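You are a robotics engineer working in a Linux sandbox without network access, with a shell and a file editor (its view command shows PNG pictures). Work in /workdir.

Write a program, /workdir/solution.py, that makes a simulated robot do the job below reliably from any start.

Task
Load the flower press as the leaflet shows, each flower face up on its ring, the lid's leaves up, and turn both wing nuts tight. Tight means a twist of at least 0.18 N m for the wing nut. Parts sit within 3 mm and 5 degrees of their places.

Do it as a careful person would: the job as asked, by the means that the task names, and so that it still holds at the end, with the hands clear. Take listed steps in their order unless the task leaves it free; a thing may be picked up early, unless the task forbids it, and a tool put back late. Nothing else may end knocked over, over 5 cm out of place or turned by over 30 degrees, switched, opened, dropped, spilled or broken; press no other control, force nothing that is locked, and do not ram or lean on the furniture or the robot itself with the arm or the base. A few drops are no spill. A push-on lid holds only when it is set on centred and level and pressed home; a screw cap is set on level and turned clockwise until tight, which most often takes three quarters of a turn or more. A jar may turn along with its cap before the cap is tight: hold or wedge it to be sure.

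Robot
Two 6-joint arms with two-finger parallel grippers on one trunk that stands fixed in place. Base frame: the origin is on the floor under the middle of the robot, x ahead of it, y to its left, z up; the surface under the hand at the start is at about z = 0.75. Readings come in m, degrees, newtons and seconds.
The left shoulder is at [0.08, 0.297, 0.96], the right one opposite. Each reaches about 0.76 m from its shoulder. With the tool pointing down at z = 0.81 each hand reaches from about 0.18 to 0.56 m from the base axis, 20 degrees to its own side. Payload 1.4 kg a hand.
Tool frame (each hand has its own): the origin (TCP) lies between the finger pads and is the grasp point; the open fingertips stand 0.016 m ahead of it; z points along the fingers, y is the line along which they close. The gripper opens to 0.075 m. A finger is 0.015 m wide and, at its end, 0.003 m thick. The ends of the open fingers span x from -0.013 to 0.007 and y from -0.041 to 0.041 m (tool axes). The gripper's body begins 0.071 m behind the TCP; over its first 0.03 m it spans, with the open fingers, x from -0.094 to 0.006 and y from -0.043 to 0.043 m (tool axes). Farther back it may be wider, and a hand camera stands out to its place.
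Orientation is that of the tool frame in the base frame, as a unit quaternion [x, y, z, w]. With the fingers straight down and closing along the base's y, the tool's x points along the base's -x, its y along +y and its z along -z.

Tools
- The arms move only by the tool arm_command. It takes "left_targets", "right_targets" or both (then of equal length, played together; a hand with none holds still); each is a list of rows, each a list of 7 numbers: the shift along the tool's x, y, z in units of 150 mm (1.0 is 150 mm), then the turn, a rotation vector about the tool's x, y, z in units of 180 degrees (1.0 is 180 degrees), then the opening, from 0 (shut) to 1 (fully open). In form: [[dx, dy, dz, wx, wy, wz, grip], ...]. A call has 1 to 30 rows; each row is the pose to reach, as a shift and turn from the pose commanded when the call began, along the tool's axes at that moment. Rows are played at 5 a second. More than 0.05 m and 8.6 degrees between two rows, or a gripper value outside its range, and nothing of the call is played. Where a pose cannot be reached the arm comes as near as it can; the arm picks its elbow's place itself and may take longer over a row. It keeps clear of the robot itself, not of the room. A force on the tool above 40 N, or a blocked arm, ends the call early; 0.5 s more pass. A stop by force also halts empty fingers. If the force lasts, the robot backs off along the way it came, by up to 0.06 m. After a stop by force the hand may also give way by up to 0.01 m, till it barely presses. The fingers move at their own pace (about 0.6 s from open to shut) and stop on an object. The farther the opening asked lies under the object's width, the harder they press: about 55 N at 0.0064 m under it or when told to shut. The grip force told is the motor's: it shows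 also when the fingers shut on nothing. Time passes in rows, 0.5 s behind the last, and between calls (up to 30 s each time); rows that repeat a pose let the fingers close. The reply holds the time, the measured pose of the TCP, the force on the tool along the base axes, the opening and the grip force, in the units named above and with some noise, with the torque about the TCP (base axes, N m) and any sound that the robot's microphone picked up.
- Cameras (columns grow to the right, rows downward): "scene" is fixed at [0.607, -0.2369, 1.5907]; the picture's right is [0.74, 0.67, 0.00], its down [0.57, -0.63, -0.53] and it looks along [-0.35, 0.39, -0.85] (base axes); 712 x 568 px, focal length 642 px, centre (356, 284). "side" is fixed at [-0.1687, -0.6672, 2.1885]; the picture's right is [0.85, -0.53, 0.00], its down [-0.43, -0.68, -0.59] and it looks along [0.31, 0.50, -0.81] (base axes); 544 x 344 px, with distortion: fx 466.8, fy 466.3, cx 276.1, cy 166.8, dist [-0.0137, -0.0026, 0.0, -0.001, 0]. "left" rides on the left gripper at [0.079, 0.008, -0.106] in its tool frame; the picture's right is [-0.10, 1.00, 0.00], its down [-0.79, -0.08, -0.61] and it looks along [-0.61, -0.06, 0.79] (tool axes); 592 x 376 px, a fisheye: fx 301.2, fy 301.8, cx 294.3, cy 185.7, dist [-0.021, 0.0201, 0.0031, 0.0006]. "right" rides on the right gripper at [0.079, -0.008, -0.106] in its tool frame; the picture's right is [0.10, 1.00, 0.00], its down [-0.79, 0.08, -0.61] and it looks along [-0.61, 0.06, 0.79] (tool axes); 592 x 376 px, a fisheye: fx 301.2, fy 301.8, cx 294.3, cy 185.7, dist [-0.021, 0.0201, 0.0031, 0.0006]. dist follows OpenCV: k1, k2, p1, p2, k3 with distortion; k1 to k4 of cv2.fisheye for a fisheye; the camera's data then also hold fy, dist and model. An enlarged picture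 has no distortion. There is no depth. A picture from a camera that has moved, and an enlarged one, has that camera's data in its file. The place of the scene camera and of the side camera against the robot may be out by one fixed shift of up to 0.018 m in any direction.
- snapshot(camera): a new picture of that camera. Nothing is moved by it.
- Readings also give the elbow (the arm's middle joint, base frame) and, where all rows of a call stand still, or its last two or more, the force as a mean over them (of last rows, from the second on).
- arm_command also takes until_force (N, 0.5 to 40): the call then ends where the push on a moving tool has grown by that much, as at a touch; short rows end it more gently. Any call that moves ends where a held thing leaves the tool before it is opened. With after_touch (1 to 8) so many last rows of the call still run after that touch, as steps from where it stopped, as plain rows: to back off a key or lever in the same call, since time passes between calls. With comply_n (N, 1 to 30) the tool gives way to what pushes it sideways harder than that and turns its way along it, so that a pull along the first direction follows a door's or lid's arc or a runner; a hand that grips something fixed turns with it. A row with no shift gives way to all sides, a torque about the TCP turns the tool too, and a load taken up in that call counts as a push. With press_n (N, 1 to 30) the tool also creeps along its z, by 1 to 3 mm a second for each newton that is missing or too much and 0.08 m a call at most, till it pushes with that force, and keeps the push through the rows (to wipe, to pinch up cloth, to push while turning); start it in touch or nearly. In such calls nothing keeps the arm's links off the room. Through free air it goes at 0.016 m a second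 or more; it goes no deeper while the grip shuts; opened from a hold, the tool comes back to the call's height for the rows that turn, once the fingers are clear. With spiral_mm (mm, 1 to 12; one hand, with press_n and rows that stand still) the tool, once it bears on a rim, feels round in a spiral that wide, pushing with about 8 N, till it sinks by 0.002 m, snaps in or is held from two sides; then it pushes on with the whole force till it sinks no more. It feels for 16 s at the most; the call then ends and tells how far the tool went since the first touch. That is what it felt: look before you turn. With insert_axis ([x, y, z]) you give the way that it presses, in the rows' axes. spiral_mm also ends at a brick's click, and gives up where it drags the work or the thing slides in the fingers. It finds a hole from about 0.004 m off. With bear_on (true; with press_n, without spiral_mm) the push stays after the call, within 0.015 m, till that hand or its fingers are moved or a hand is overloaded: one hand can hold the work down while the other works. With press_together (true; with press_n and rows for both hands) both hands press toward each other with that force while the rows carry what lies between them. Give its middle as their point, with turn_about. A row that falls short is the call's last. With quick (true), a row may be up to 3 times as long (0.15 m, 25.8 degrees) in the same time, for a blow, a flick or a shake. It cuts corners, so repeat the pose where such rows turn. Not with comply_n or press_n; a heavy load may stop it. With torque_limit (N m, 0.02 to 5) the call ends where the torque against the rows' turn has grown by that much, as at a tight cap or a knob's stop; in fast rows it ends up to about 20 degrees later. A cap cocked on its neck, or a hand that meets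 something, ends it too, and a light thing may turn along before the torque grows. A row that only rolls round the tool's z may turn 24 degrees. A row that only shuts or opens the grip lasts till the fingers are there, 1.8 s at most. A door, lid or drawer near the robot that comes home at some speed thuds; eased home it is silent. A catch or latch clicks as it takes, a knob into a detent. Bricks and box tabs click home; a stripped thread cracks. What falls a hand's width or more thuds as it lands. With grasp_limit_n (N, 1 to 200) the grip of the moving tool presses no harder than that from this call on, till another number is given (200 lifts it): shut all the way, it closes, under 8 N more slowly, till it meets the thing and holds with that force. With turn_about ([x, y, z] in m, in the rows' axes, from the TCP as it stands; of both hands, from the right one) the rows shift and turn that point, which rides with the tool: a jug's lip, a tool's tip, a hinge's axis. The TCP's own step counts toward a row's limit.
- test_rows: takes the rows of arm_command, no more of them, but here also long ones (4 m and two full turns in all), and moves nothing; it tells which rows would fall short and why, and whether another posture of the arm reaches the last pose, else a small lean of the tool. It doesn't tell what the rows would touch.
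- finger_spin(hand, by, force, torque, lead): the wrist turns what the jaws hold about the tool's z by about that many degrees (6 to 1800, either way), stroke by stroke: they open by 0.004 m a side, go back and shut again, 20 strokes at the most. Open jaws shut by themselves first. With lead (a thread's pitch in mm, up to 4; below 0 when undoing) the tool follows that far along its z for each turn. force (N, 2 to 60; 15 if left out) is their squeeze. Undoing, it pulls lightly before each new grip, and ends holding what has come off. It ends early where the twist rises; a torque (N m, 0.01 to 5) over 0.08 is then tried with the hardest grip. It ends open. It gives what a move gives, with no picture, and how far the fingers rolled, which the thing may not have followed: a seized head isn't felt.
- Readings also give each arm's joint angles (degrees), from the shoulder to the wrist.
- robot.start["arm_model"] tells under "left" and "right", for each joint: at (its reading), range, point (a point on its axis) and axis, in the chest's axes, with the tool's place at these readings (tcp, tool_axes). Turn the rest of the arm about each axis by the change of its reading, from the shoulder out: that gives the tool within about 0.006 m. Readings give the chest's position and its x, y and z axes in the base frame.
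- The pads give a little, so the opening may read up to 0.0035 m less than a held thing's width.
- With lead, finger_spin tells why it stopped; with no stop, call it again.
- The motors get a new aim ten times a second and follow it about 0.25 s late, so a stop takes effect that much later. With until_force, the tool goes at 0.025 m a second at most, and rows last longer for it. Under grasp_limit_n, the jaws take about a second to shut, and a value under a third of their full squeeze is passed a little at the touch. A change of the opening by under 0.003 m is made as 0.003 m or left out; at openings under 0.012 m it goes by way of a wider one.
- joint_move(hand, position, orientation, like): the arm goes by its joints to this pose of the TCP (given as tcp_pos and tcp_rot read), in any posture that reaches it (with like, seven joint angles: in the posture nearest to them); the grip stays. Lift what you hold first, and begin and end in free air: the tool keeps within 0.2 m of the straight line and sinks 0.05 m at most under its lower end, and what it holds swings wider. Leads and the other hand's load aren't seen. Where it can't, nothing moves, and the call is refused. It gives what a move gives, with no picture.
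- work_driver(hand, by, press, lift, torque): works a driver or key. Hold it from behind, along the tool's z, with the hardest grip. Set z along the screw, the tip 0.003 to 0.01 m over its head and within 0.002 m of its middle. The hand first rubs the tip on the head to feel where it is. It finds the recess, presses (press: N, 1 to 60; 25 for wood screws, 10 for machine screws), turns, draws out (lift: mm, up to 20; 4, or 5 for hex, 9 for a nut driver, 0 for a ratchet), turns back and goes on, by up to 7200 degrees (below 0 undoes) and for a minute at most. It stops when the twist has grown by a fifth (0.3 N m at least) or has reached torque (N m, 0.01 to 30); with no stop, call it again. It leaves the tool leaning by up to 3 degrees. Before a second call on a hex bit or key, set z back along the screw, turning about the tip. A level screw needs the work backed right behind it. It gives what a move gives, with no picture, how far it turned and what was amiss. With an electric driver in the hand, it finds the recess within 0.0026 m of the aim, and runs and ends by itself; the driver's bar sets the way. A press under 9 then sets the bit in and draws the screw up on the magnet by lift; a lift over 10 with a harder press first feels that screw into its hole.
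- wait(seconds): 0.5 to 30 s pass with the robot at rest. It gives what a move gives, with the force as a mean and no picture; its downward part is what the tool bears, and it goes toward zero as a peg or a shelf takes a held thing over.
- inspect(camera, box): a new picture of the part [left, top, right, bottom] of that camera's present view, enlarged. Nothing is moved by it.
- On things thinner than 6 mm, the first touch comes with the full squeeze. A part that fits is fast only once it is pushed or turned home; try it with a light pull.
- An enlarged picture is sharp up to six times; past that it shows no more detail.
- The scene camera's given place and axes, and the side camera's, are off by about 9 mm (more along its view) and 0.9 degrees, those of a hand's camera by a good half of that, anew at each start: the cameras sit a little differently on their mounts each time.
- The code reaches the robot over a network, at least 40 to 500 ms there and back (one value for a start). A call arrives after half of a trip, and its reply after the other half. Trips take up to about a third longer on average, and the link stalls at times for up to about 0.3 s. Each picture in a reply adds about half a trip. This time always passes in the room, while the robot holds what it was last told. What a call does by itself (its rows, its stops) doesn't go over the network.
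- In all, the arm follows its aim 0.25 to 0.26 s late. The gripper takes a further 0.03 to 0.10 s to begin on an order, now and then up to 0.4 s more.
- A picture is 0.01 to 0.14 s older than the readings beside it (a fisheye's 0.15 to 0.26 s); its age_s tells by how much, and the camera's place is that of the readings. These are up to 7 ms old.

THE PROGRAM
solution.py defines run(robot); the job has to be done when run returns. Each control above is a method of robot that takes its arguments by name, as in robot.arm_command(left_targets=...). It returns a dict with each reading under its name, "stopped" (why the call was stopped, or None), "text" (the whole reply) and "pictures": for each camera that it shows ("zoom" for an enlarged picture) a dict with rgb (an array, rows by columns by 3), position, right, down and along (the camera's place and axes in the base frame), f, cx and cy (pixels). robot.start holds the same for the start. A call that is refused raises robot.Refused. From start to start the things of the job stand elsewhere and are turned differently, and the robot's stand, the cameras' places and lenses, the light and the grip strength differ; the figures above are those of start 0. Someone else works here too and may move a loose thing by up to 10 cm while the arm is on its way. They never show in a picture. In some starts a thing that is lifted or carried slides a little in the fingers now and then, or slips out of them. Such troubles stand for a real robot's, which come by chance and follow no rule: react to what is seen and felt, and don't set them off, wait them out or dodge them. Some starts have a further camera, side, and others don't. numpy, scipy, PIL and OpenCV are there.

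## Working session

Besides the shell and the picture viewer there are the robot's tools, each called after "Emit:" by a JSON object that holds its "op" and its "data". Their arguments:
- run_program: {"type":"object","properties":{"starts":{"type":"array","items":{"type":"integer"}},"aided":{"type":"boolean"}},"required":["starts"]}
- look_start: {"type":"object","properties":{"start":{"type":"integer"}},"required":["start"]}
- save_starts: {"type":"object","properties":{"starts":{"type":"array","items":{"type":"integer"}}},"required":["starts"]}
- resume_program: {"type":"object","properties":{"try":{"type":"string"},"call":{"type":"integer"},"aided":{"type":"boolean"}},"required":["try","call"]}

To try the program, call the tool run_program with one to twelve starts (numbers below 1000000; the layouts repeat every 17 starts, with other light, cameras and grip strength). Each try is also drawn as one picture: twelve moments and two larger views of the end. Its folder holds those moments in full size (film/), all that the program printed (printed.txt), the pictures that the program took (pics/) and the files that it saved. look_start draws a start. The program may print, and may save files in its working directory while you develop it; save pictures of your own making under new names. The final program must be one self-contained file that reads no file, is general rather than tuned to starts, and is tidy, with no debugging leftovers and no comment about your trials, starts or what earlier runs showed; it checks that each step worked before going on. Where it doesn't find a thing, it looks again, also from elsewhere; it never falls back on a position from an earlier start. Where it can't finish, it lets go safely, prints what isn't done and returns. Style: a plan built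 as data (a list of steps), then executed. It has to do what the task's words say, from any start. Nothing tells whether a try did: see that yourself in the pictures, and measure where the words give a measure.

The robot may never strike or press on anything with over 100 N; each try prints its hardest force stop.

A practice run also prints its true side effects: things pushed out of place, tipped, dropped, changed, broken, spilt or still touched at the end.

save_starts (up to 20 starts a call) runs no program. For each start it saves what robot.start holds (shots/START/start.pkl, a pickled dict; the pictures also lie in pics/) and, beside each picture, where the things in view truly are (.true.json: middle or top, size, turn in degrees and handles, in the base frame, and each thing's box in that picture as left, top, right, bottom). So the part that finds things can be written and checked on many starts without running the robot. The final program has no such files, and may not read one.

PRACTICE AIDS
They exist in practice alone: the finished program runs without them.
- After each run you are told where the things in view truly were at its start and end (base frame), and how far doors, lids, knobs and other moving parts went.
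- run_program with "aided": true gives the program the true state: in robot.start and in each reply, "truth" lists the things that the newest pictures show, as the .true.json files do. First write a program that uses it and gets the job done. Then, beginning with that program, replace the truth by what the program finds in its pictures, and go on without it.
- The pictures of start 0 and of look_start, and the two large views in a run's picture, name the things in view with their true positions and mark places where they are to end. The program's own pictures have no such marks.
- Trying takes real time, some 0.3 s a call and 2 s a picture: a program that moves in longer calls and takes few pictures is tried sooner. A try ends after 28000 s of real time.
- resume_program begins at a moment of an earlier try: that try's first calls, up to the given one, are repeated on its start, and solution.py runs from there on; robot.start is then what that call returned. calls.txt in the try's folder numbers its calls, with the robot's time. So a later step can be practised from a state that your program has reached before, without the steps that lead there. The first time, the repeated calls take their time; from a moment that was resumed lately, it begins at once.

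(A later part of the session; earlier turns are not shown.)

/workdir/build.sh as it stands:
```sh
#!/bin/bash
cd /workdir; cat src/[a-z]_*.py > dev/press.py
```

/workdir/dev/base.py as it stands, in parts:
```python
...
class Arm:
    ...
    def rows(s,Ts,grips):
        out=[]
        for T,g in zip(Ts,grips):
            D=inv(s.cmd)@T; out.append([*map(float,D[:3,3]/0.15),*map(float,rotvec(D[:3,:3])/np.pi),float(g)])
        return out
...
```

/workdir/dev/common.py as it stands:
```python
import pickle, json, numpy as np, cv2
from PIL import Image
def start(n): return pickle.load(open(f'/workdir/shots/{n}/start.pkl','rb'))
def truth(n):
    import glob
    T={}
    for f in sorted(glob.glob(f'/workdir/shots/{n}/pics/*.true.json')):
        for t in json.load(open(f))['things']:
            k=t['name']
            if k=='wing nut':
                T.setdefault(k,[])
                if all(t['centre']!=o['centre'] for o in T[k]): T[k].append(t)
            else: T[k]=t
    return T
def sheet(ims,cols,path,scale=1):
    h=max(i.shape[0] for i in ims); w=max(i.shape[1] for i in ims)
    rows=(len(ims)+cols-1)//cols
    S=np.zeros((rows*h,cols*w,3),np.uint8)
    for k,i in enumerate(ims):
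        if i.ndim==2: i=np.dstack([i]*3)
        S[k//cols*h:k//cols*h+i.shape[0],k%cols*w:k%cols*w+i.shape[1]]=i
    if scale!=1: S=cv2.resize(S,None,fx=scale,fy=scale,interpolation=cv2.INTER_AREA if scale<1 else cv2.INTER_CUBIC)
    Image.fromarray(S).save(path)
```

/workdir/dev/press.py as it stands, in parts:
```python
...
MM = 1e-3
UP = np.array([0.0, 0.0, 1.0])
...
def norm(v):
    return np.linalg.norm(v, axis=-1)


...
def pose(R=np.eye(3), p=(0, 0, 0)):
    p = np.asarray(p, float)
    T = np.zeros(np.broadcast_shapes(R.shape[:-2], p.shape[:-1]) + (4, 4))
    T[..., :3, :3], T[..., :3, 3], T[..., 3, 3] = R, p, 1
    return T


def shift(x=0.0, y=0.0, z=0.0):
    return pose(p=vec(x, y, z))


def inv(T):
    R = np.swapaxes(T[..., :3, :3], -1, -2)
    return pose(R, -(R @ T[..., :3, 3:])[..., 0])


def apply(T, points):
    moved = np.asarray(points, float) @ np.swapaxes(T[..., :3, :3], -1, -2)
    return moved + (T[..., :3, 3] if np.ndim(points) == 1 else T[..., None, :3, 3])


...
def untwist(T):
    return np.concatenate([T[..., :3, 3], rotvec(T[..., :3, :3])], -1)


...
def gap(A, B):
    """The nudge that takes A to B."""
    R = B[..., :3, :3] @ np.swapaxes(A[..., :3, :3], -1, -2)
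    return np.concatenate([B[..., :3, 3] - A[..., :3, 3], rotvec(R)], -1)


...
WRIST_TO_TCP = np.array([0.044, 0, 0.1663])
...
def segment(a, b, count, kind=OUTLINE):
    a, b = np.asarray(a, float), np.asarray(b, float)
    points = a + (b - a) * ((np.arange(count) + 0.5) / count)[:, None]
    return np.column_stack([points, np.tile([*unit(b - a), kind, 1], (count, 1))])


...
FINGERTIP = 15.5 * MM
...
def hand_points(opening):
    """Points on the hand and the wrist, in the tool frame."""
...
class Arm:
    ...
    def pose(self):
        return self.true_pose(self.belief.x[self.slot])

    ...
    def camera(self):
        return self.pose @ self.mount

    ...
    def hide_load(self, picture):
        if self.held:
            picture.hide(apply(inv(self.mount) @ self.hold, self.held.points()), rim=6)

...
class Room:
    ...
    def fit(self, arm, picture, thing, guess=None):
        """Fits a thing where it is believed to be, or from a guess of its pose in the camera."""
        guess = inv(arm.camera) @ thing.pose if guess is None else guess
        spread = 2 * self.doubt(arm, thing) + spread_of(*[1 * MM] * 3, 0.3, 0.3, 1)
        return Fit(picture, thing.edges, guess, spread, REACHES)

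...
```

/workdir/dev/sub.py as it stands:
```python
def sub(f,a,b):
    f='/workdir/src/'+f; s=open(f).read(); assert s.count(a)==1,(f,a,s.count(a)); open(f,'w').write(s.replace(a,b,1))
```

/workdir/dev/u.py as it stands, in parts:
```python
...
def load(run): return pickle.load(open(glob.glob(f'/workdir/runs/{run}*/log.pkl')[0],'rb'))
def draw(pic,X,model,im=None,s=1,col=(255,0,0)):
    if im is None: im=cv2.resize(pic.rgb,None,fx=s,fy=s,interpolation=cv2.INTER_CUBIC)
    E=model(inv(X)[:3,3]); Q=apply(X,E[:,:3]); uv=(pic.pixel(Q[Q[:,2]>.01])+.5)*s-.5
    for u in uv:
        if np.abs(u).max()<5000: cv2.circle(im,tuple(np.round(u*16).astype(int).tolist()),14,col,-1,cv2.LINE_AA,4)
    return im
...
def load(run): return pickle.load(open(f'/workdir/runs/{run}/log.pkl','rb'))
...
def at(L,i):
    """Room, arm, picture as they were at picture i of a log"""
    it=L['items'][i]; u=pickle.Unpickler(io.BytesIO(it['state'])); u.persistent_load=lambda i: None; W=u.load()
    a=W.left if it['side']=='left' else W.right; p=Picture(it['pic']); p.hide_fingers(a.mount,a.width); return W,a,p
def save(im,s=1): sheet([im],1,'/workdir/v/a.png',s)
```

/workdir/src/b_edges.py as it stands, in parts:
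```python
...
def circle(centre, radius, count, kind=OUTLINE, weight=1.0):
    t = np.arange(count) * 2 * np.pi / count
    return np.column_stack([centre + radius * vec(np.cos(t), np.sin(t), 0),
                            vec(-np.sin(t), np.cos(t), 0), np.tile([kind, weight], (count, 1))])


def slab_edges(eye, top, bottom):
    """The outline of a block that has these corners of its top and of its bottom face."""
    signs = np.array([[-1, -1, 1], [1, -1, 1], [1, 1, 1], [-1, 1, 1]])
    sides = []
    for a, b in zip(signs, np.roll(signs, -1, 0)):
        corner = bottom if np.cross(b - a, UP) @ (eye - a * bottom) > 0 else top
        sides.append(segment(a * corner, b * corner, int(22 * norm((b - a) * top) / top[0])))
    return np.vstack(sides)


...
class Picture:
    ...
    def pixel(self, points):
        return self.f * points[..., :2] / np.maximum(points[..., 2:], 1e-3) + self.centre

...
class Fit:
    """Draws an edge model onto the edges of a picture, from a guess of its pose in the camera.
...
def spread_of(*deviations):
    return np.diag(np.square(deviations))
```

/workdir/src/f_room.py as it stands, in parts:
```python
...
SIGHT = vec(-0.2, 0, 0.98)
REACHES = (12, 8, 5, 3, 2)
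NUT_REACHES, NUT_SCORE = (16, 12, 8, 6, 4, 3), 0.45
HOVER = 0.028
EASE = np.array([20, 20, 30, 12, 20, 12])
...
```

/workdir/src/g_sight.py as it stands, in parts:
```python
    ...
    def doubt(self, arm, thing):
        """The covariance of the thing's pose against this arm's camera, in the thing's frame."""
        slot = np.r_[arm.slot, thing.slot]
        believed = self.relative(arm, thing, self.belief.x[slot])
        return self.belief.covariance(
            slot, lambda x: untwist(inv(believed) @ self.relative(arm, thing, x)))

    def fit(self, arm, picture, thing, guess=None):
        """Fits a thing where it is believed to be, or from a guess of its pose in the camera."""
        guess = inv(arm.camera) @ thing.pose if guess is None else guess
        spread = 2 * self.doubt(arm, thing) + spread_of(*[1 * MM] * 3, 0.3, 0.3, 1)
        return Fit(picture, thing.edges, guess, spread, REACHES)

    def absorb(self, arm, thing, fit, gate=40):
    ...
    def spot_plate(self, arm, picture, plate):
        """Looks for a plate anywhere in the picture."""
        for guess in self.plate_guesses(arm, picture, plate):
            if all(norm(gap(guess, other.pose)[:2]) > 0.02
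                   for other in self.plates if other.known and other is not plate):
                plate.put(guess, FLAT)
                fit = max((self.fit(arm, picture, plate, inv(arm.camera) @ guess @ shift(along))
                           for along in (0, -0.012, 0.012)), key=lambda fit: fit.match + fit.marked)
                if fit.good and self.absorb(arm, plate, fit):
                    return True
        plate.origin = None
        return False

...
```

```bash
cd /workdir/dev; cat > t12.py <<'E'
from u import *
R=pickle.load(open('/workdir/runs/018_start3/rows.pkl','rb'))
q=np.array([r[0] for r in R]); T=np.array([r[1] for r in R]); bad=np.array(['short' in r[2]['text'] for r in R])
P=apply(T,hand_points(.075)); W=apply(T,-WRIST_TO_TCP)
low=np.where(P[...,2]<.80,P[...,0],9).min(1); near=np.where(abs(P[...,1])<.2,P[...,0],9).min(1)
im=np.full((500,1000,3),255,np.uint8)
for i in range(len(R)):
    c=(255,0,0) if bad[i] else (0,140,0)
    cv2.circle(im,(int(250+q[i,0]*2.2),int(480-(q[i,1]+20)*4.5)),3,c,-1)
    if q[i,0]<55: cv2.circle(im,(int(600+P[i,:,0].min()*800),int(480-(T[i,2,3]-.76)*2300)),3,c,-1)
for x in range(-100,101,20): cv2.putText(im,str(x),(int(240+x*2.2),495),0,.35,0)
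for y in range(-20,90,20): cv2.putText(im,str(y),(0,int(480-(y+20)*4.5)),0,.35,0)
for x in range(-100,500,100): cv2.putText(im,str(x),(int(590+x*.8),495),0,.35,0)
save(im)
for i in np.where(bad&(q[:,0]<62))[0]: print(q[i].round(),T[i,:3,3],P[i][P[i,:,0].argmin()],R[i][2]['text'][29:110].replace("the arm would meet the robot's body;",''))
print(np.sort(q[~bad,0])[-15:])
E
python t12.py
```

```text
[ 49.  31. 133.  44. -11.  28.] [ 0.19 -0.23  0.78] [ 0.14 -0.2   0.84] row 5, 6 (row 5:  short by 0.008 m and 4.0 de
[ 43. -33. 148.  74.  -6. 101.] [ 0.17 -0.28  0.9 ] [ 0.05 -0.22  1.04] row 6 (row 6:  short by 0.02 m and 24.0 degre
[-87.   9. 138.  46.  13. -93.] [ 0.15 -0.5   0.83] [-0.03 -0.59  1.02] row 6 (row 6:  short by 0.029 m and 156.0 deg
[-33. -45. 164.  35. -37. -72.] [ 0.16 -0.45  0.87] [ 0.08 -0.46  0.96] row 6 (row 6:  short by 0.047 m and 20.0 degr
[ 43.  21. 128.  44.  19. -80.] [ 0.16 -0.07  0.82] [ 0.13 -0.04  0.98] row 6 (row 6:  short by 0.034 m and 9.0 degre
[-16. -49. 154.  64.  28.  85.] [ 0.18 -0.29  0.89] [ 0.07 -0.38  1.09] row 5, 6 (row 5:  short by 0.004 m and 3.0 de
[-57. -35. 141.  57.   2.   6.] [ 0.14 -0.43  0.92] [ 0.04 -0.33  1.02] row 5, 6 (row 5:  short by 0.007 m and 1.0 de
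[  1.  28. 142.  47.  14. -36.] [ 0.14 -0.23  0.8 ] [ 0.11 -0.26  0.8 ] row 5, 6 (row 5:  short by 0.023 m and 6.0 de
[-44. -26. 150.  46.  10.  67.] [ 0.17 -0.42  0.86] [ 0.04 -0.44  0.97] row 6 (row 6:  short by 0.016 m and 2.0 degre
[ 55.  -8. 146.  36.   6.  64.] [ 0.19 -0.15  0.83] [ 0.09 -0.09  1.  ] row 5, 6 (row 5:  short by 0.005 m and 4.0 de
[-48. -19. 168.   8. -36. -71.] [ 0.14 -0.48  0.81] [ 0.06 -0.48  0.9 ] row 5, 6 (row 5:  short by 0.031 m and 11.0 d
[-95.   9. 164.  27.  17. -29.] [ 0.13 -0.34  0.78] [-0.05 -0.48  0.94] row 4, 5, 6 (row 4:  short by 0.045 m and 19.
[-89. -36. 144.  66.  24.  30.] [ 0.11 -0.4   0.92] [-0.02 -0.41  1.12] row 5, 6 (row 5:  short by 0.027 m and 8.0 de
[ 31.  -9. 143.  55.   7.  24.] [ 0.16 -0.24  0.86] [ 0.11 -0.31  1.  ] row 6 (row 6:  short by 0.025 m and 9.0 degre
[  42.   -9.  155.   45.  -53. -100.] [ 0.23 -0.29  0.84] [ 0.09 -0.16  0.99] row 6 (row 6:  short by 0.02 m and 13.0 degre
[ 22.  -2. 145.  47.  12. -22.] [ 0.16 -0.21  0.84] [ 0.09 -0.25  0.99] row 6 (row 6:  short by 0.016 m and 1.0 degre
[ 57.  -2. 166.  -0.  -1. -83.] [ 0.13 -0.11  0.77] [ 0.01 -0.12  0.89] row 5, 6 (row 5:  short by 0.035 m and 5.0 de
[ 61. -53. 165.  44. -37. -55.] [ 0.18 -0.22  0.86] [ 0.02 -0.25  0.89] row 6 (row 6:  short by 0.016 m and 6.0 degre
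[  39.   -7.  158.   10.    9. -103.] [ 0.2  -0.1   0.82] [ 0.11 -0.06  0.96] row 6 (row 6:  short by 0.02 m and 9.0 degree
[ -78.  -12.  139.   58.   29. -107.] [ 0.21 -0.46  0.92] [-0.01 -0.53  1.06] row 6 (row 6: joint 6 at its end (1 is at the shoulder); short by 0.015 m and 88.
[ 56.  17. 133.  11.   2. -10.] [ 0.22 -0.04  0.79] [ 0.11 -0.13  0.88] row 6 (row 6:  short by 0.003 m and 1.0 degre
[  7. -36. 170.  42.  24.  80.] [ 0.15 -0.26  0.8 ] [ 0.09 -0.29  0.85] row 4, 5, 6 (row 4:  short by 0.013 m and 6.0
[  4. -20. 164.  35.   6.  12.] [ 0.15 -0.28  0.81] [ 0.04 -0.3   0.93] row 4, 5, 6 (row 4:  short by 0.023 m and 2.0
[ 44.  -1. 137.  52.  -1. -66.] [ 0.16 -0.15  0.85] [ 0.07 -0.12  0.99] row 6 (row 6:  short by 0.02 m and 3.0 degree
[ 54.   5. 150.  -1.  45.  57.] [ 0.14 -0.03  0.82] [ 0.08 -0.04  0.93] row 5, 6 (row 5:  short by 0.032 m and 15.0 d
[  52.  -20.  159.   65.  -34. -109.] [ 0.14 -0.29  0.84] [ 0.03 -0.17  0.88] row 5, 6 (row 5:  short by 0.028 m and 10.0 d
[-48.  -1. 159.  15. -36. -70.] [ 0.13 -0.47  0.79] [ 0.07 -0.49  0.89] row 5, 6 (row 5:  short by 0.035 m and 12.0 d
[ 41. -38. 160.  30.   6.   2.] [ 0.18 -0.18  0.85] [ 0.06 -0.27  0.92] row 4, 5, 6 (row 4:  short by 0.003 m and 1.0
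[-68.  -6. 150.  33.  15.  47.] [ 0.14 -0.45  0.82] [-0.   -0.44  0.91] row 6 (row 6:  short by 0.031 m and 3.0 degre
[ 34.  -6. 147.  53.  -6.  78.] [ 0.2  -0.28  0.84] [ 0.11 -0.2   0.89] row 6 (row 6:  short by 0.021 m and 19.0 degr
[-72. -14. 162.  50.  12. -11.] [ 0.11 -0.31  0.83] [ 0.04 -0.4   1.05] row 4, 5, 6 (row 4:  short by 0.035 m and 11.
[  53.    4.  144.   35.  -16. -102.] [ 0.19 -0.13  0.8 ] [ 0.08 -0.05  0.9 ] row 6 (row 6:  short by 0.024 m and 9.0 degre
[ 41. -39. 146.  82.  -8.  32.] [ 0.12 -0.31  0.93] [ 0.05 -0.29  0.98] row 5, 6 (row 5:  short by 0.022 m and 8.0 de
[-47.  -2. 150.  46.  18. -83.] [ 0.22 -0.33  0.84] [ 0.09 -0.48  1.03] row 6 (row 6:  short by 0.011 m and 10.0 degr
[ 57.  23. 123.  73.   5.   9.] [ 0.12 -0.19  0.87] [ 0.08 -0.18  0.87] row 6 (row 6:  short by 0.02 m and 9.0 degree
[-52.  -9. 143.  67.  -4. -17.] [ 0.1  -0.35  0.88] [ 0.06 -0.39  0.95] row 5, 6 (row 5:  short by 0.006 m and 2.0 de
[ 61.  27. 118.  29. -30. -62.] [ 0.27 -0.03  0.79] [ 0.11 -0.03  0.86] row 6 (row 6:  short by 0.029 m and 5.0 degre
[ 25.   9. 133.  65.  -6. -15.] [ 0.16 -0.26  0.87] [ 0.11 -0.21  1.02] row 6 (row 6:  short by 0.02 m and 4.0 degree
[-33. -45. 149.  40.   4.  17.] [ 0.22 -0.41  0.93] [ 0.06 -0.38  0.98] row 6 (row 6:  short by 0.02 m and 5.0 degree
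[-20.  -6. 162.  29.  33.  84.] [ 0.19 -0.29  0.79] [ 0.11 -0.43  0.84] row 5, 6 (row 5:  short by 0.006 m and 3.0 de
[ 61. -49. 169.  31. -54. -45.] [ 0.23 -0.24  0.88] [ 0.02 -0.25  1.01] row 6 (row 6:  short by 0.017 m and 13.0 degr
[ -87.  -33.  142.   71.   17. -112.] [ 0.15 -0.44  0.94] [-0.04 -0.45  1.13] row 6 (row 6:  short by 0.012 m and 85.0 degr
[-29. -37. 170.  36.  -0.  24.] [ 0.13 -0.36  0.8 ] [ 0.   -0.36  0.92] row 3, 4, 5, 6 (row 3:  short by 0.006 m and 
[-93. -23. 146.  67.  20. -77.] [ 0.15 -0.41  0.91] [-0.05 -0.42  1.09] row 6 (row 6:  short by 0.004 m and 4.0 degre
[ 19. -64. 145.  80.   2. -66.] [ 0.12 -0.23  0.94] [-0.01 -0.19  1.05] row 5, 6 (row 5:  short by 0.018 m and 5.0 de
[ -1.  -6. 171.   4.  45.  84.] [ 0.22 -0.22  0.78] [ 0.13 -0.29  1.03] row 6 (row 6:  short by 0.018 m and 16.0 degr
[ 59.  33. 105.  36.  17. -38.] [0.18 0.05 0.81] [0.1  0.   0.95] row 6 (row 6:  short by 0.008 m and 1.0 degre
[  4. -35. 164.  51. -27. -80.] [ 0.15 -0.33  0.83] [ 0.09 -0.32  0.88] row 5, 6 (row 5:  short by 0.034 m and 12.0 d
[70.59 70.6  71.98 74.32 74.48 76.86 78.17 78.58 80.51 81.41 83.63 84.63 87.71 89.37 96.48]
```

View /workdir/v/a.png

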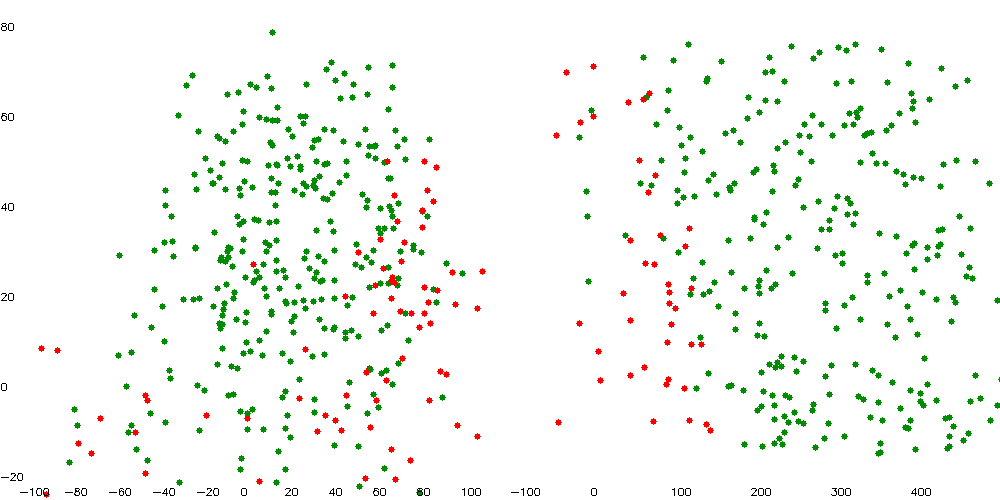

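```bash
cd /workdir/dev; cat > t12.py <<'E'
from u import *
R=pickle.load(open('/workdir/runs/018_start3/rows.pkl','rb'))
R=[r for r in R if 'joint' not in r[2]['text']]
q=np.array([r[0] for r in R]); T=np.array([r[1] for r in R]); bad=np.array(['short' in r[2]['text'] for r in R])
pts=hand_points(.075); P=apply(T,pts); spare=0.06*norm(pts*[1,0,1]-UP*FINGERTIP)
res=[]
for x0 in np.arange(.09,.17,.005):
  for z0 in np.arange(.9,1.2,.02):
    for y0 in (.35,.4,.45,.5,.6):
        d=(np.maximum(np.maximum(P[...,0]-x0,P[...,2]-z0),abs(P[...,1])-y0)-spare).min(1)
        res.append(((bad&(d>0)).sum()*5+(~bad&(d<=0)).sum(),(bad&(d>0)).sum(),(~bad&(d<=0)).sum(),x0,z0,y0))
for r in sorted(res)[:8]: print(r)
x0,z0,y0=sorted(res)[0][3:]
d=(np.maximum(np.maximum(P[...,0]-x0,P[...,2]-z0),abs(P[...,1])-y0)-spare).min(1)
for i in np.where(bad&(d>-.005))[0]: print(d[i].round(3),q[i].round(),T[i,:3,3],P[i][P[i,:,0].argmin()],R[i][2]['text'][29:110].replace("the arm would meet the robot's body;",''))
E
python t12.py
```

```text
(np.int64(60), np.int64(2), np.int64(50), np.float64(0.12000000000000002), np.float64(0.9600000000000001), 0.45)
(np.int64(60), np.int64(2), np.int64(50), np.float64(0.12000000000000002), np.float64(0.9600000000000001), 0.5)
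(np.int64(60), np.int64(2), np.int64(50), np.float64(0.12000000000000002), np.float64(0.9600000000000001), 0.6)
(np.int64(63), np.int64(2), np.int64(53), np.float64(0.12500000000000003), np.float64(0.9600000000000001), 0.45)
(np.int64(66), np.int64(2), np.int64(56), np.float64(0.12500000000000003), np.float64(0.9600000000000001), 0.5)
(np.int64(66), np.int64(2), np.int64(56), np.float64(0.12500000000000003), np.float64(0.9600000000000001), 0.6)
(np.int64(66), np.int64(4), np.int64(46), np.float64(0.12000000000000002), np.float64(0.9600000000000001), 0.4)
(np.int64(67), np.int64(1), np.int64(62), np.float64(0.12000000000000002), np.float64(1.0), 0.45)
0.014 [ 49.  31. 133.  44. -11.  28.] [ 0.19 -0.23  0.78] [ 0.14 -0.2   0.84] row 5, 6 (row 5:  short by 0.008 m and 4.0 de
-0.002 [ 43.  21. 128.  44.  19. -80.] [ 0.16 -0.07  0.82] [ 0.13 -0.04  0.98] row 6 (row 6:  short by 0.034 m and 9.0 degre
-0.005 [ 31.  -9. 143.  55.   7.  24.] [ 0.16 -0.24  0.86] [ 0.11 -0.31  1.  ] row 6 (row 6:  short by 0.025 m and 9.0 degre
-0.003 [ 22.  -2. 145.  47.  12. -22.] [ 0.16 -0.21  0.84] [ 0.09 -0.25  0.99] row 6 (row 6:  short by 0.016 m and 1.0 degre
-0.003 [67. 38. 89. 45. 23. 44.] [0.19 0.1  0.83] [0.12 0.15 0.93] row 6 (row 6:  short by 0.032 m and 9.0 degre
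0.023 [ 25.   9. 133.  65.  -6. -15.] [ 0.16 -0.26  0.87] [ 0.11 -0.21  1.02] row 6 (row 6:  short by 0.02 m and 4.0 degree
-0.0 [ -1.  -6. 171.   4.  45.  84.] [ 0.22 -0.22  0.78] [ 0.13 -0.29  1.03] row 6 (row 6:  short by 0.018 m and 16.0 degr
-0.001 [ 70.  33. 118. -14.  16.  17.] [0.19 0.15 0.79] [0.12 0.13 0.86] row 6 (row 6:  short by 0.058 m and 13.0 degr
```

```bash
cd /workdir/dev; cat > t12.py <<'E'
from u import *
ims=[]
for s,i in ((1,11),(2,11),(4,13),(1,26),(1,35),(1,38)):
    L=load('017_start%d'%s); W,a,p=at(L,i); a.hide_load(p); f=W.fit(a,p,W.base); im=p.rgb.copy(); im[p.hidden>0]//=2
    ims.append(draw(p,f.pose,W.base.edges,im))
sheet(ims,3,'/workdir/v/a.png',.85)
E
python t12.py
```

```text
(no output)
```

View /workdir/v/a.png

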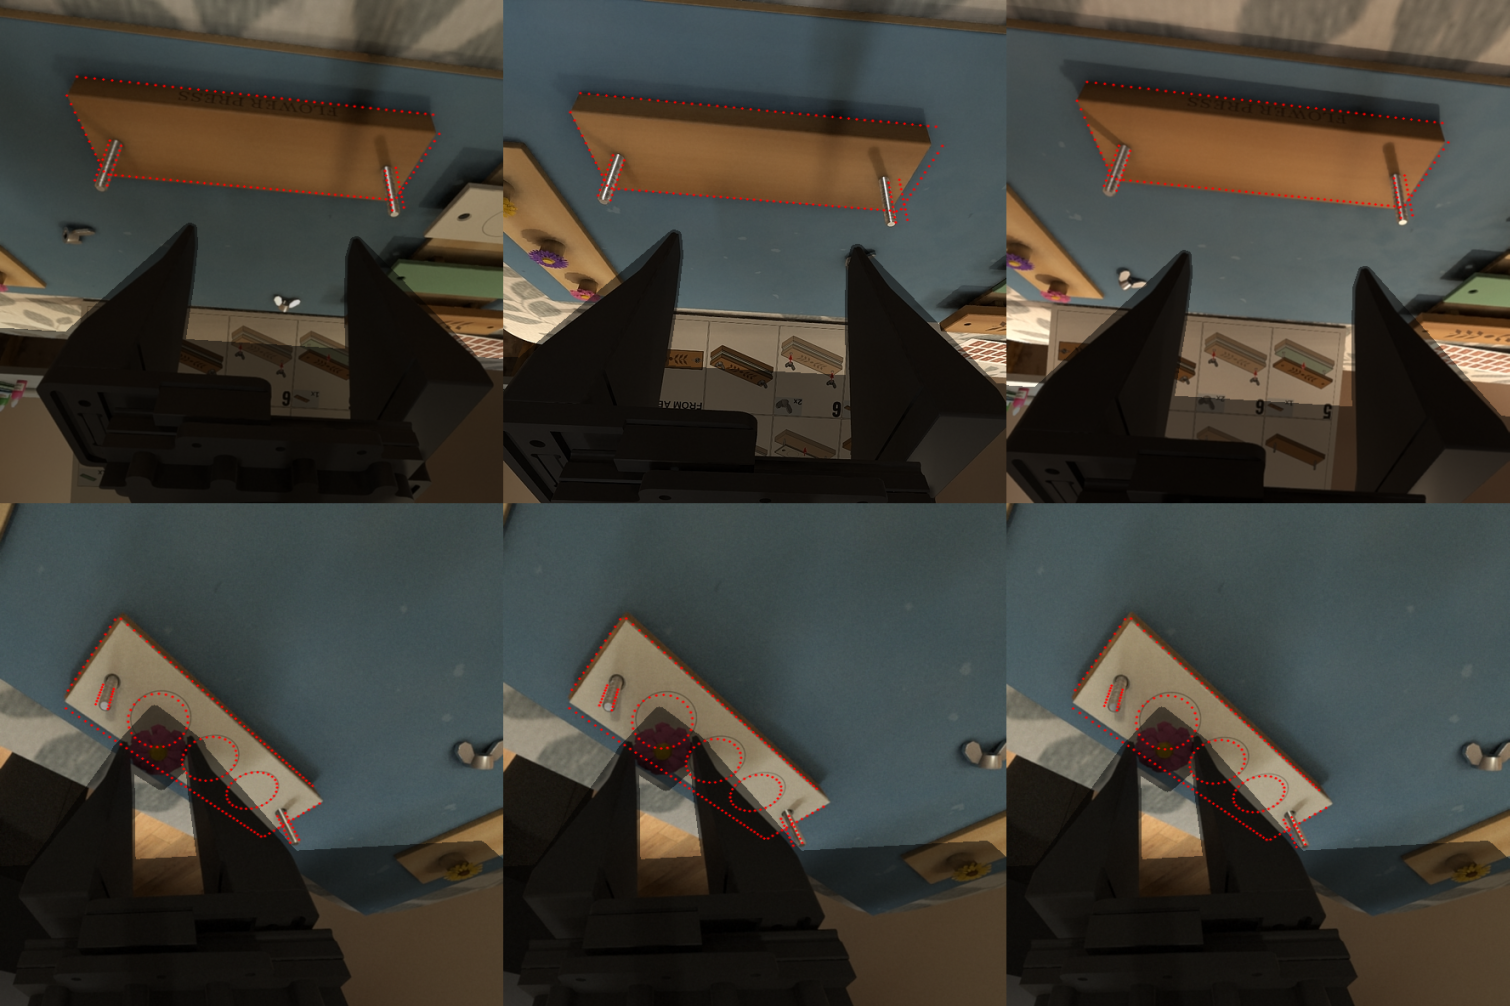

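```bash
cd /workdir/dev; cat > t13.py <<'E'
from u import *
import press,time
old=press.slab_edges
def new(eye, top, bottom):
    signs = np.array([[-1, -1, 1], [1, -1, 1], [1, 1, 1], [-1, 1, 1]])
    sides = []
    for a, b in zip(signs, np.roll(signs, -1, 0)):
        count=int(22 * norm((b - a) * top) / top[0])
        sides.append(segment(a * top, b * top, count))
        if np.cross(b - a, UP) @ (eye - a * bottom) > 0: sides.append(segment(a * bottom, b * bottom, count))
    return np.vstack(sides)
def multi(W,a,p,t,d=.003):
    g=inv(a.camera)@t.pose
    return max((W.fit(a,p,t,g@shift(*o)) for o in ((0,0),(d,d),(-d,d),(d,-d),(-d,-d))),key=lambda f:f.match+f.marked)
R=[]
for s in (0,1,2,4,5):
    L=load('017_start%d'%s)
    for i,it in enumerate(L['items']):
        if it['tag'] not in('confirm','scan') or i<6: continue
        W,a,p=at(L,i); a.hide_load(p)
        for t in W.plates:
            if not t.known: continue
            press.slab_edges=old; f0=W.fit(a,p,t)
            if f0.seen<.35: continue
            f1=multi(W,a,p,t); press.slab_edges=new; f2=W.fit(a,p,t); t0=time.time(); f3=multi(W,a,p,t); dt=time.time()-t0
            r=[(f.match,f.marked) for f in (f0,f1,f2,f3)]; R.append(r)
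            if min(x[0] for x in r)<.72 or min(x[1] for x in r)<.55: print(s,i,t.name[:5],getattr(t,'cover',t).name[:5],np.ravel(r),[round(1000*norm(gap(f.pose,f3.pose)[:3]),1) for f in (f0,f1,f2)])
R=np.array(R); print(len(R),R.mean(0).ravel(),R.min(0).ravel(),dt)
E
python t13.py
```

```text
0 12 base base [0.68 0.72 0.7  1.   0.77 1.   0.77 1.  ] [np.float64(1.1), np.float64(0.4), np.float64(0.0)]
0 32 base white [0.53 0.46 0.63 0.41 0.78 0.78 0.78 0.78] [np.float64(2.3), np.float64(2.3), np.float64(0.0)]
0 34 base white [0.79 0.94 0.8  0.97 0.71 0.94 0.77 0.97] [np.float64(0.5), np.float64(1.4), np.float64(0.3)]
0 46 base white [0.71 0.86 0.72 0.88 0.76 0.87 0.76 0.87] [np.float64(0.6), np.float64(0.5), np.float64(0.0)]
0 48 base white [0.86 0.76 0.86 0.76 0.7  0.76 0.7  0.76] [np.float64(0.1), np.float64(0.1), np.float64(0.0)]
1 11 base base [0.54 0.67 0.78 0.89 0.66 0.72 0.77 0.92] [np.float64(3.0), np.float64(0.4), np.float64(3.2)]
1 22 base white [0.67 0.66 0.67 0.66 0.66 0.67 0.66 0.67] [np.float64(0.0), np.float64(0.0), np.float64(0.0)]
1 23 base white [0.67 0.49 0.99 1.   0.86 0.99 0.91 0.97] [np.float64(4.5), np.float64(0.3), np.float64(0.1)]
1 25 base white [0.33 0.28 0.94 0.91 0.28 0.28 0.82 0.7 ] [np.float64(3.3), np.float64(0.4), np.float64(3.3)]
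1 26 base white [0.59 0.56 0.99 0.97 0.84 0.97 0.88 0.97] [np.float64(2.0), np.float64(0.1), np.float64(0.1)]
1 35 base white [0.58 0.33 1.   1.   0.82 0.99 0.83 0.99] [np.float64(3.2), np.float64(0.2), np.float64(0.0)]
1 37 base white [0.61 0.41 0.61 0.41 0.71 0.69 0.71 0.69] [np.float64(1.4), np.float64(1.4), np.float64(0.0)]
1 38 base white [0.59 0.34 0.98 0.97 0.95 0.96 0.97 0.96] [np.float64(3.3), np.float64(0.2), np.float64(0.0)]
2 11 base base [0.76 0.44 0.82 0.67 0.65 0.72 0.65 0.75] [np.float64(4.2), np.float64(2.2), np.float64(2.3)]
2 30 base white [0.68 0.5  0.68 0.5  0.74 0.54 0.74 0.54] [np.float64(0.2), np.float64(0.2), np.float64(0.0)]
4 13 base base [0.55 0.61 0.78 0.78 0.8  0.89 0.8  0.92] [np.float64(3.1), np.float64(0.5), np.float64(0.1)]
4 15 base base [0.61 0.69 0.62 0.69 0.82 0.89 0.82 0.92] [np.float64(2.9), np.float64(2.8), np.float64(0.1)]
4 17 base base [0.59 0.69 0.86 0.78 0.82 0.92 0.81 0.94] [np.float64(3.0), np.float64(6.1), np.float64(0.1)]
5 24 base white [0.71 0.92 0.88 0.92 0.88 0.73 0.91 0.78] [np.float64(2.3), np.float64(2.1), np.float64(1.7)]
5 34 base white [0.66 0.48 0.66 0.48 0.65 0.36 0.71 0.47] [np.float64(0.5), np.float64(0.5), np.float64(0.8)]
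5 39 base green [0.89 0.6  0.89 1.   0.88 0.4  0.89 0.9 ] [np.float64(1.4), np.float64(1.0), np.float64(1.3)]
124 [0.9  0.88 0.93 0.92 0.9  0.91 0.91 0.92] [0.33 0.28 0.61 0.41 0.28 0.28 0.65 0.47] 0.16238760948181152
```

```bash
cd /workdir/dev; cat > ed.py <<'E'
from sub import sub
S='../src/'
sub(S+'b_edges.py','''        corner = bottom if np.cross(b - a, UP) @ (eye - a * bottom) > 0 else top
        sides.append(segment(a * corner, b * corner, int(22 * norm((b - a) * top) / top[0])))
''','''        count = int(22 * norm((b - a) * top) / top[0])
        sides.append(segment(a * top, b * top, count))
        if np.cross(b - a, UP) @ (eye - a * bottom) > 0:
            sides.append(segment(a * bottom, b * bottom, count))
''')
sub(S+'b_edges.py','"""The outline of a block that has these corners of its top and of its bottom face."""','"""The long edges of a block that has these corners of its top and of its bottom face."""')
sub(S+'g_sight.py','''    def fit(self, arm, picture, thing, guess=None):
        """Fits a thing where it is believed to be, or from a guess of its pose in the camera."""
        guess = inv(arm.camera) @ thing.pose if guess is None else guess
        spread = 2 * self.doubt(arm, thing) + spread_of(*[1 * MM] * 3, 0.3, 0.3, 1)
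        return Fit(picture, thing.edges, guess, spread, REACHES)
''','''    def fit(self, arm, picture, thing, guess=None, offsets=NEARBY):
        """Fits a thing where it is believed to be, or from a guess of its pose in the camera."""
        guess = inv(arm.camera) @ thing.pose if guess is None else guess
        spread = 2 * self.doubt(arm, thing) + spread_of(*[1 * MM] * 3, 0.3, 0.3, 1)
        return max((Fit(picture, thing.edges, guess @ shift(*offset), spread, REACHES)
                    for offset in offsets), key=lambda fit: fit.match + fit.marked)
''')
sub(S+'g_sight.py','''                fit = max((self.fit(arm, picture, plate, inv(arm.camera) @ guess @ shift(along))
                           for along in (0, -0.012, 0.012)), key=lambda fit: fit.match + fit.marked)
''','''                fit = self.fit(arm, picture, plate, offsets=[*NEARBY, (-0.012, 0), (0.012, 0)])
''')
sub(S+'f_room.py','''REACHES = (12, 8, 5, 3, 2)
''','''REACHES = (12, 8, 5, 3, 2)
NEARBY = MM * np.array([[0, 0], [3, 3], [-3, 3], [3, -3], [-3, -3]])
''')
E
python ed.py; ../build.sh; cat > t12.py <<'E'
from u import *
ims=[]
for s,i in ((1,22),(2,11),(2,30),(5,34),(0,32),(1,25)):
    L=load('017_start%d'%s); W,a,p=at(L,i); a.hide_load(p); f=W.fit(a,p,W.base); im=p.rgb.copy(); im[p.hidden>0]//=2
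    im=draw(p,f.pose,W.base.edges,cv2.resize(im,None,fx=2,fy=2,interpolation=cv2.INTER_CUBIC),2); c=np.clip(p.pixel(f.pose[:3,3])*2,350,830).astype(int)
    ims.append(im[c[1]-300:c[1]+300,c[0]-350:c[0]+350]); print(f.match,f.marked,untwist(inv(inv(a.camera)@W.base.pose)@f.pose)*np.repeat([1000,1],3),np.sqrt(np.diag(W.doubt(a,W.base)))*np.repeat([1000,1],3))
sheet(ims,3,'/workdir/v/a.png',.72)
E
python t12.py
```

```text
0.6565656565656566 0.6724137931034483 [ 0.05  1.9  -0.04  0.39  0.36 -0.32] [0.7  0.69 0.64 0.23 0.2  0.19]
0.6458333333333334 0.75 [ 3.02  1.1   0.7   0.08 -0.12  0.11] [1.91 1.41 0.96 0.26 0.24 0.26]
0.7361111111111112 0.5365853658536586 [ 0.    2.05 -0.37  0.12 -0.18  0.15] [0.74 0.68 0.66 0.22 0.19 0.17]
0.7134146341463414 0.4659090909090909 [ 0.61 -1.38  0.54  0.09  0.09  0.02] [0.61 0.58 0.59 0.2  0.17 0.15]
0.7755102040816326 0.78 [ 1.47 -1.74  1.33 -0.04 -0.24  0.27] [0.71 0.71 0.62 0.21 0.17 0.19]
0.82 0.7017543859649122 [-1.11  2.36 -0.92 -0.24  0.02 -0.06] [0.6  0.61 0.6  0.23 0.18 0.17]
```

View /workdir/v/a.png

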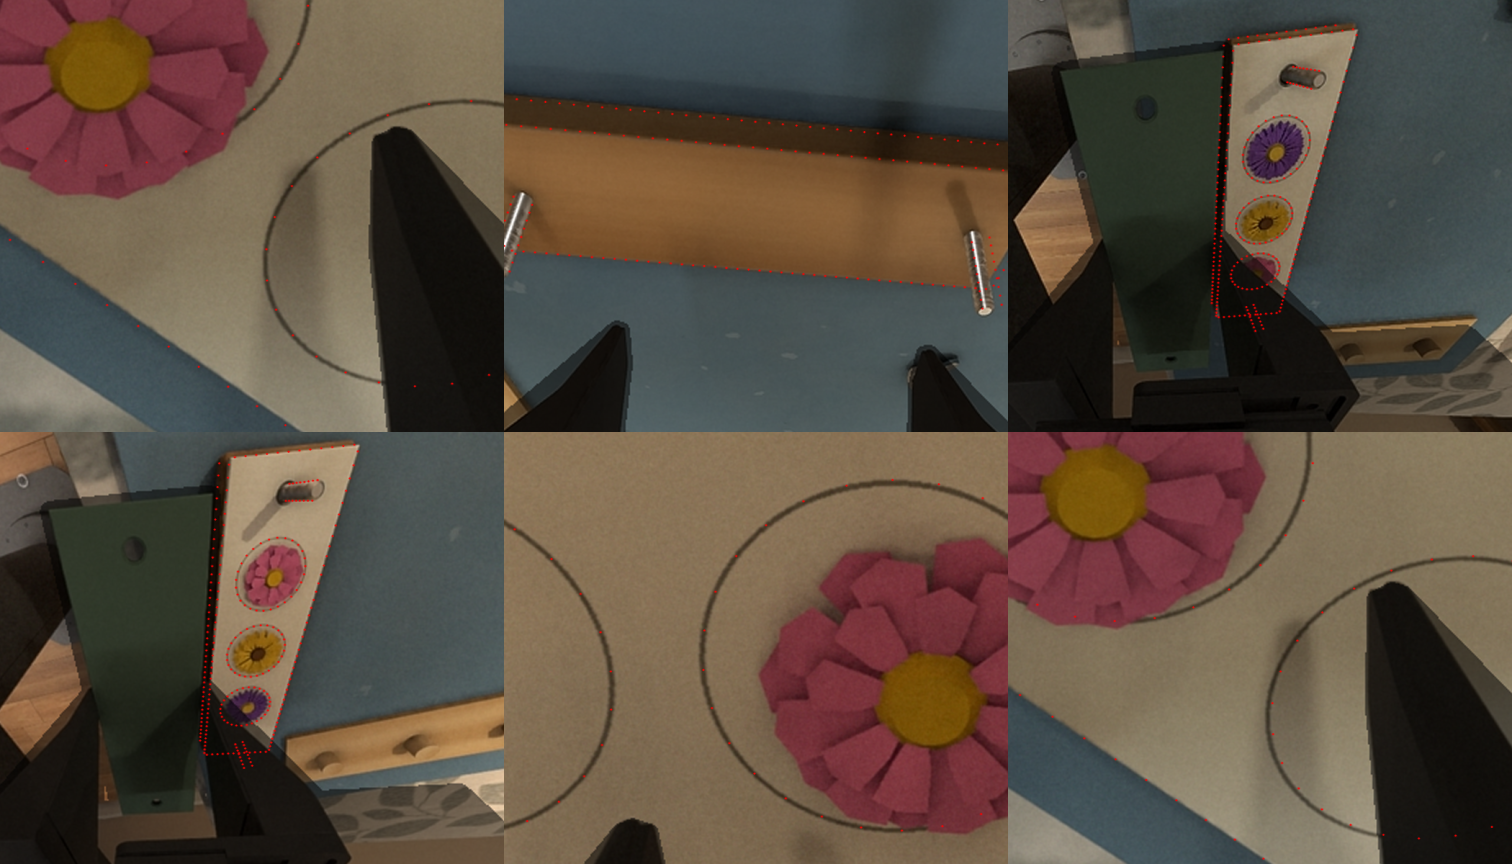

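```bash
cd /workdir; awk '/MARK white/,/pic 26/' runs/017_start1/trace.txt | cut -c1-230; echo; awk '/MARK white/,/pic 36/' runs/017_start0/trace.txt | cut -c1-230 | grep -A2 -B1 "settle (0.0007"
```

```text
MARK white call 65
pic 19 call 68 t 124.5 right confirm take
   surprise 0.0 
   settle (0.0015,) [[1.1, 0.2, 1.6]] [ 0.04 -0.17 -0.22] F [ 0.9 -0.1 -0.1]
   settle (0.002,) [[0.8, -0.8, 0.9]] [-0.03 -0.26 -0.22] F [0.1 0.1 0.5]
pic 20 call 74 t 135.4 right confirm lay_flower
   fit base match 0.99 marked 0.99 seen 0.66 [ 1.12 -2.4  -0.23 -0.59 -0.25 -0.38]
   surprise 7.8 
   settle (0.0007,) [[2.8, 1.4, -2.3], [1.5, 2.8, -2.2], [0.9, 3.0, -2.1], [2.0, 1.2, -2.4], [1.6, 1.6, -2.2], [1.6, 2.3, -2.1], [1.0, 2.3, -2.5], [1.3, 2.8, -2.4], [0.6, 2.4, -2.5]] [ 0.64 -0.34  0.06] F [-2.7 -1.5  1.7]
pic 21 call 86 t 153.1 right confirm lay_flower
   fit base match 0.96 marked 0.93 seen 0.73 [ 0.59  2.43  1.15 -0.02 -0.06 -0.67]
   surprise 19.5 
   surprise 0.0 
pic 22 call 89 t 159.4 left confirm take
   surprise 0.0 
   settle (0.0015,) [[-0.0, 1.7, -0.6]] [ 0.2  -0.01  0.16] F [ 0.7 -0.1  1.1]
pic 23 call 95 t 168.9 left confirm lay_flower
   fit base match 0.67 marked 0.49 seen 0.65 [ 0.63 -0.75 -2.76  0.03 -0.01 -0.18]
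   surprise 9.5 
   settle (0.0007,) [[-0.5, -0.5, -0.8]] [ 0.02  0.21 -0.06] F [ 0.7 -1.1  0.4]
pic 24 call 99 t 175.0 left confirm lay_flower
   fit base match 0.91 marked 0.84 seen 0.81 [-0.55  1.95 -0.64  0.55  0.27 -0.3 ]
   surprise 12.9 
   surprise 0.0 
pic 25 call 101 t 176.8 left confirm take
   surprise 0.0 
   settle (0.0015,) [[0.7, -1.7, 2.4], [-0.7, 0.7, -0.9]] [ 0.22  0.03 -0.11] F [ 1.  -1.3  0. ]
pic 26 call 108 t 187.2 left confirm lay_flower

   surprise 3.5 
   settle (0.0007,) [[0.0, 1.4, -0.8], [-0.1, 1.4, -0.9], [0.3, 1.1, -0.8], [0.3, 1.0, -0.7]] [ 0.26 -0.09 -0.14] F [-1.  -1.6  4.1]
pic 31 call 176 t 330.1 right confirm lay_flower
   fit base match 0.93 marked 0.89 seen 0.73 [ 1.82 -2.76  0.78  0.75  0.2   0.14]
--
   surprise 18.9 
   settle (0.0007,) [[-2.4, -0.8, 0.5], [-0.2, -1.2, 1.8], [-1.3, -0.6, -1.5], [-1.2, 0.5, -1.3], [-0.3, -0.3, 0.3]] [ 0.04 -0.01 -0.3 ] F [ 0.5 -0.7 -0.6]
pic 34 call 193 t 360.9 left confirm lay_flower
   fit base match 0.79 marked 0.94 seen 0.97 [ 1.61 -2.29  0.62 -0.35  0.37  0.59]
```

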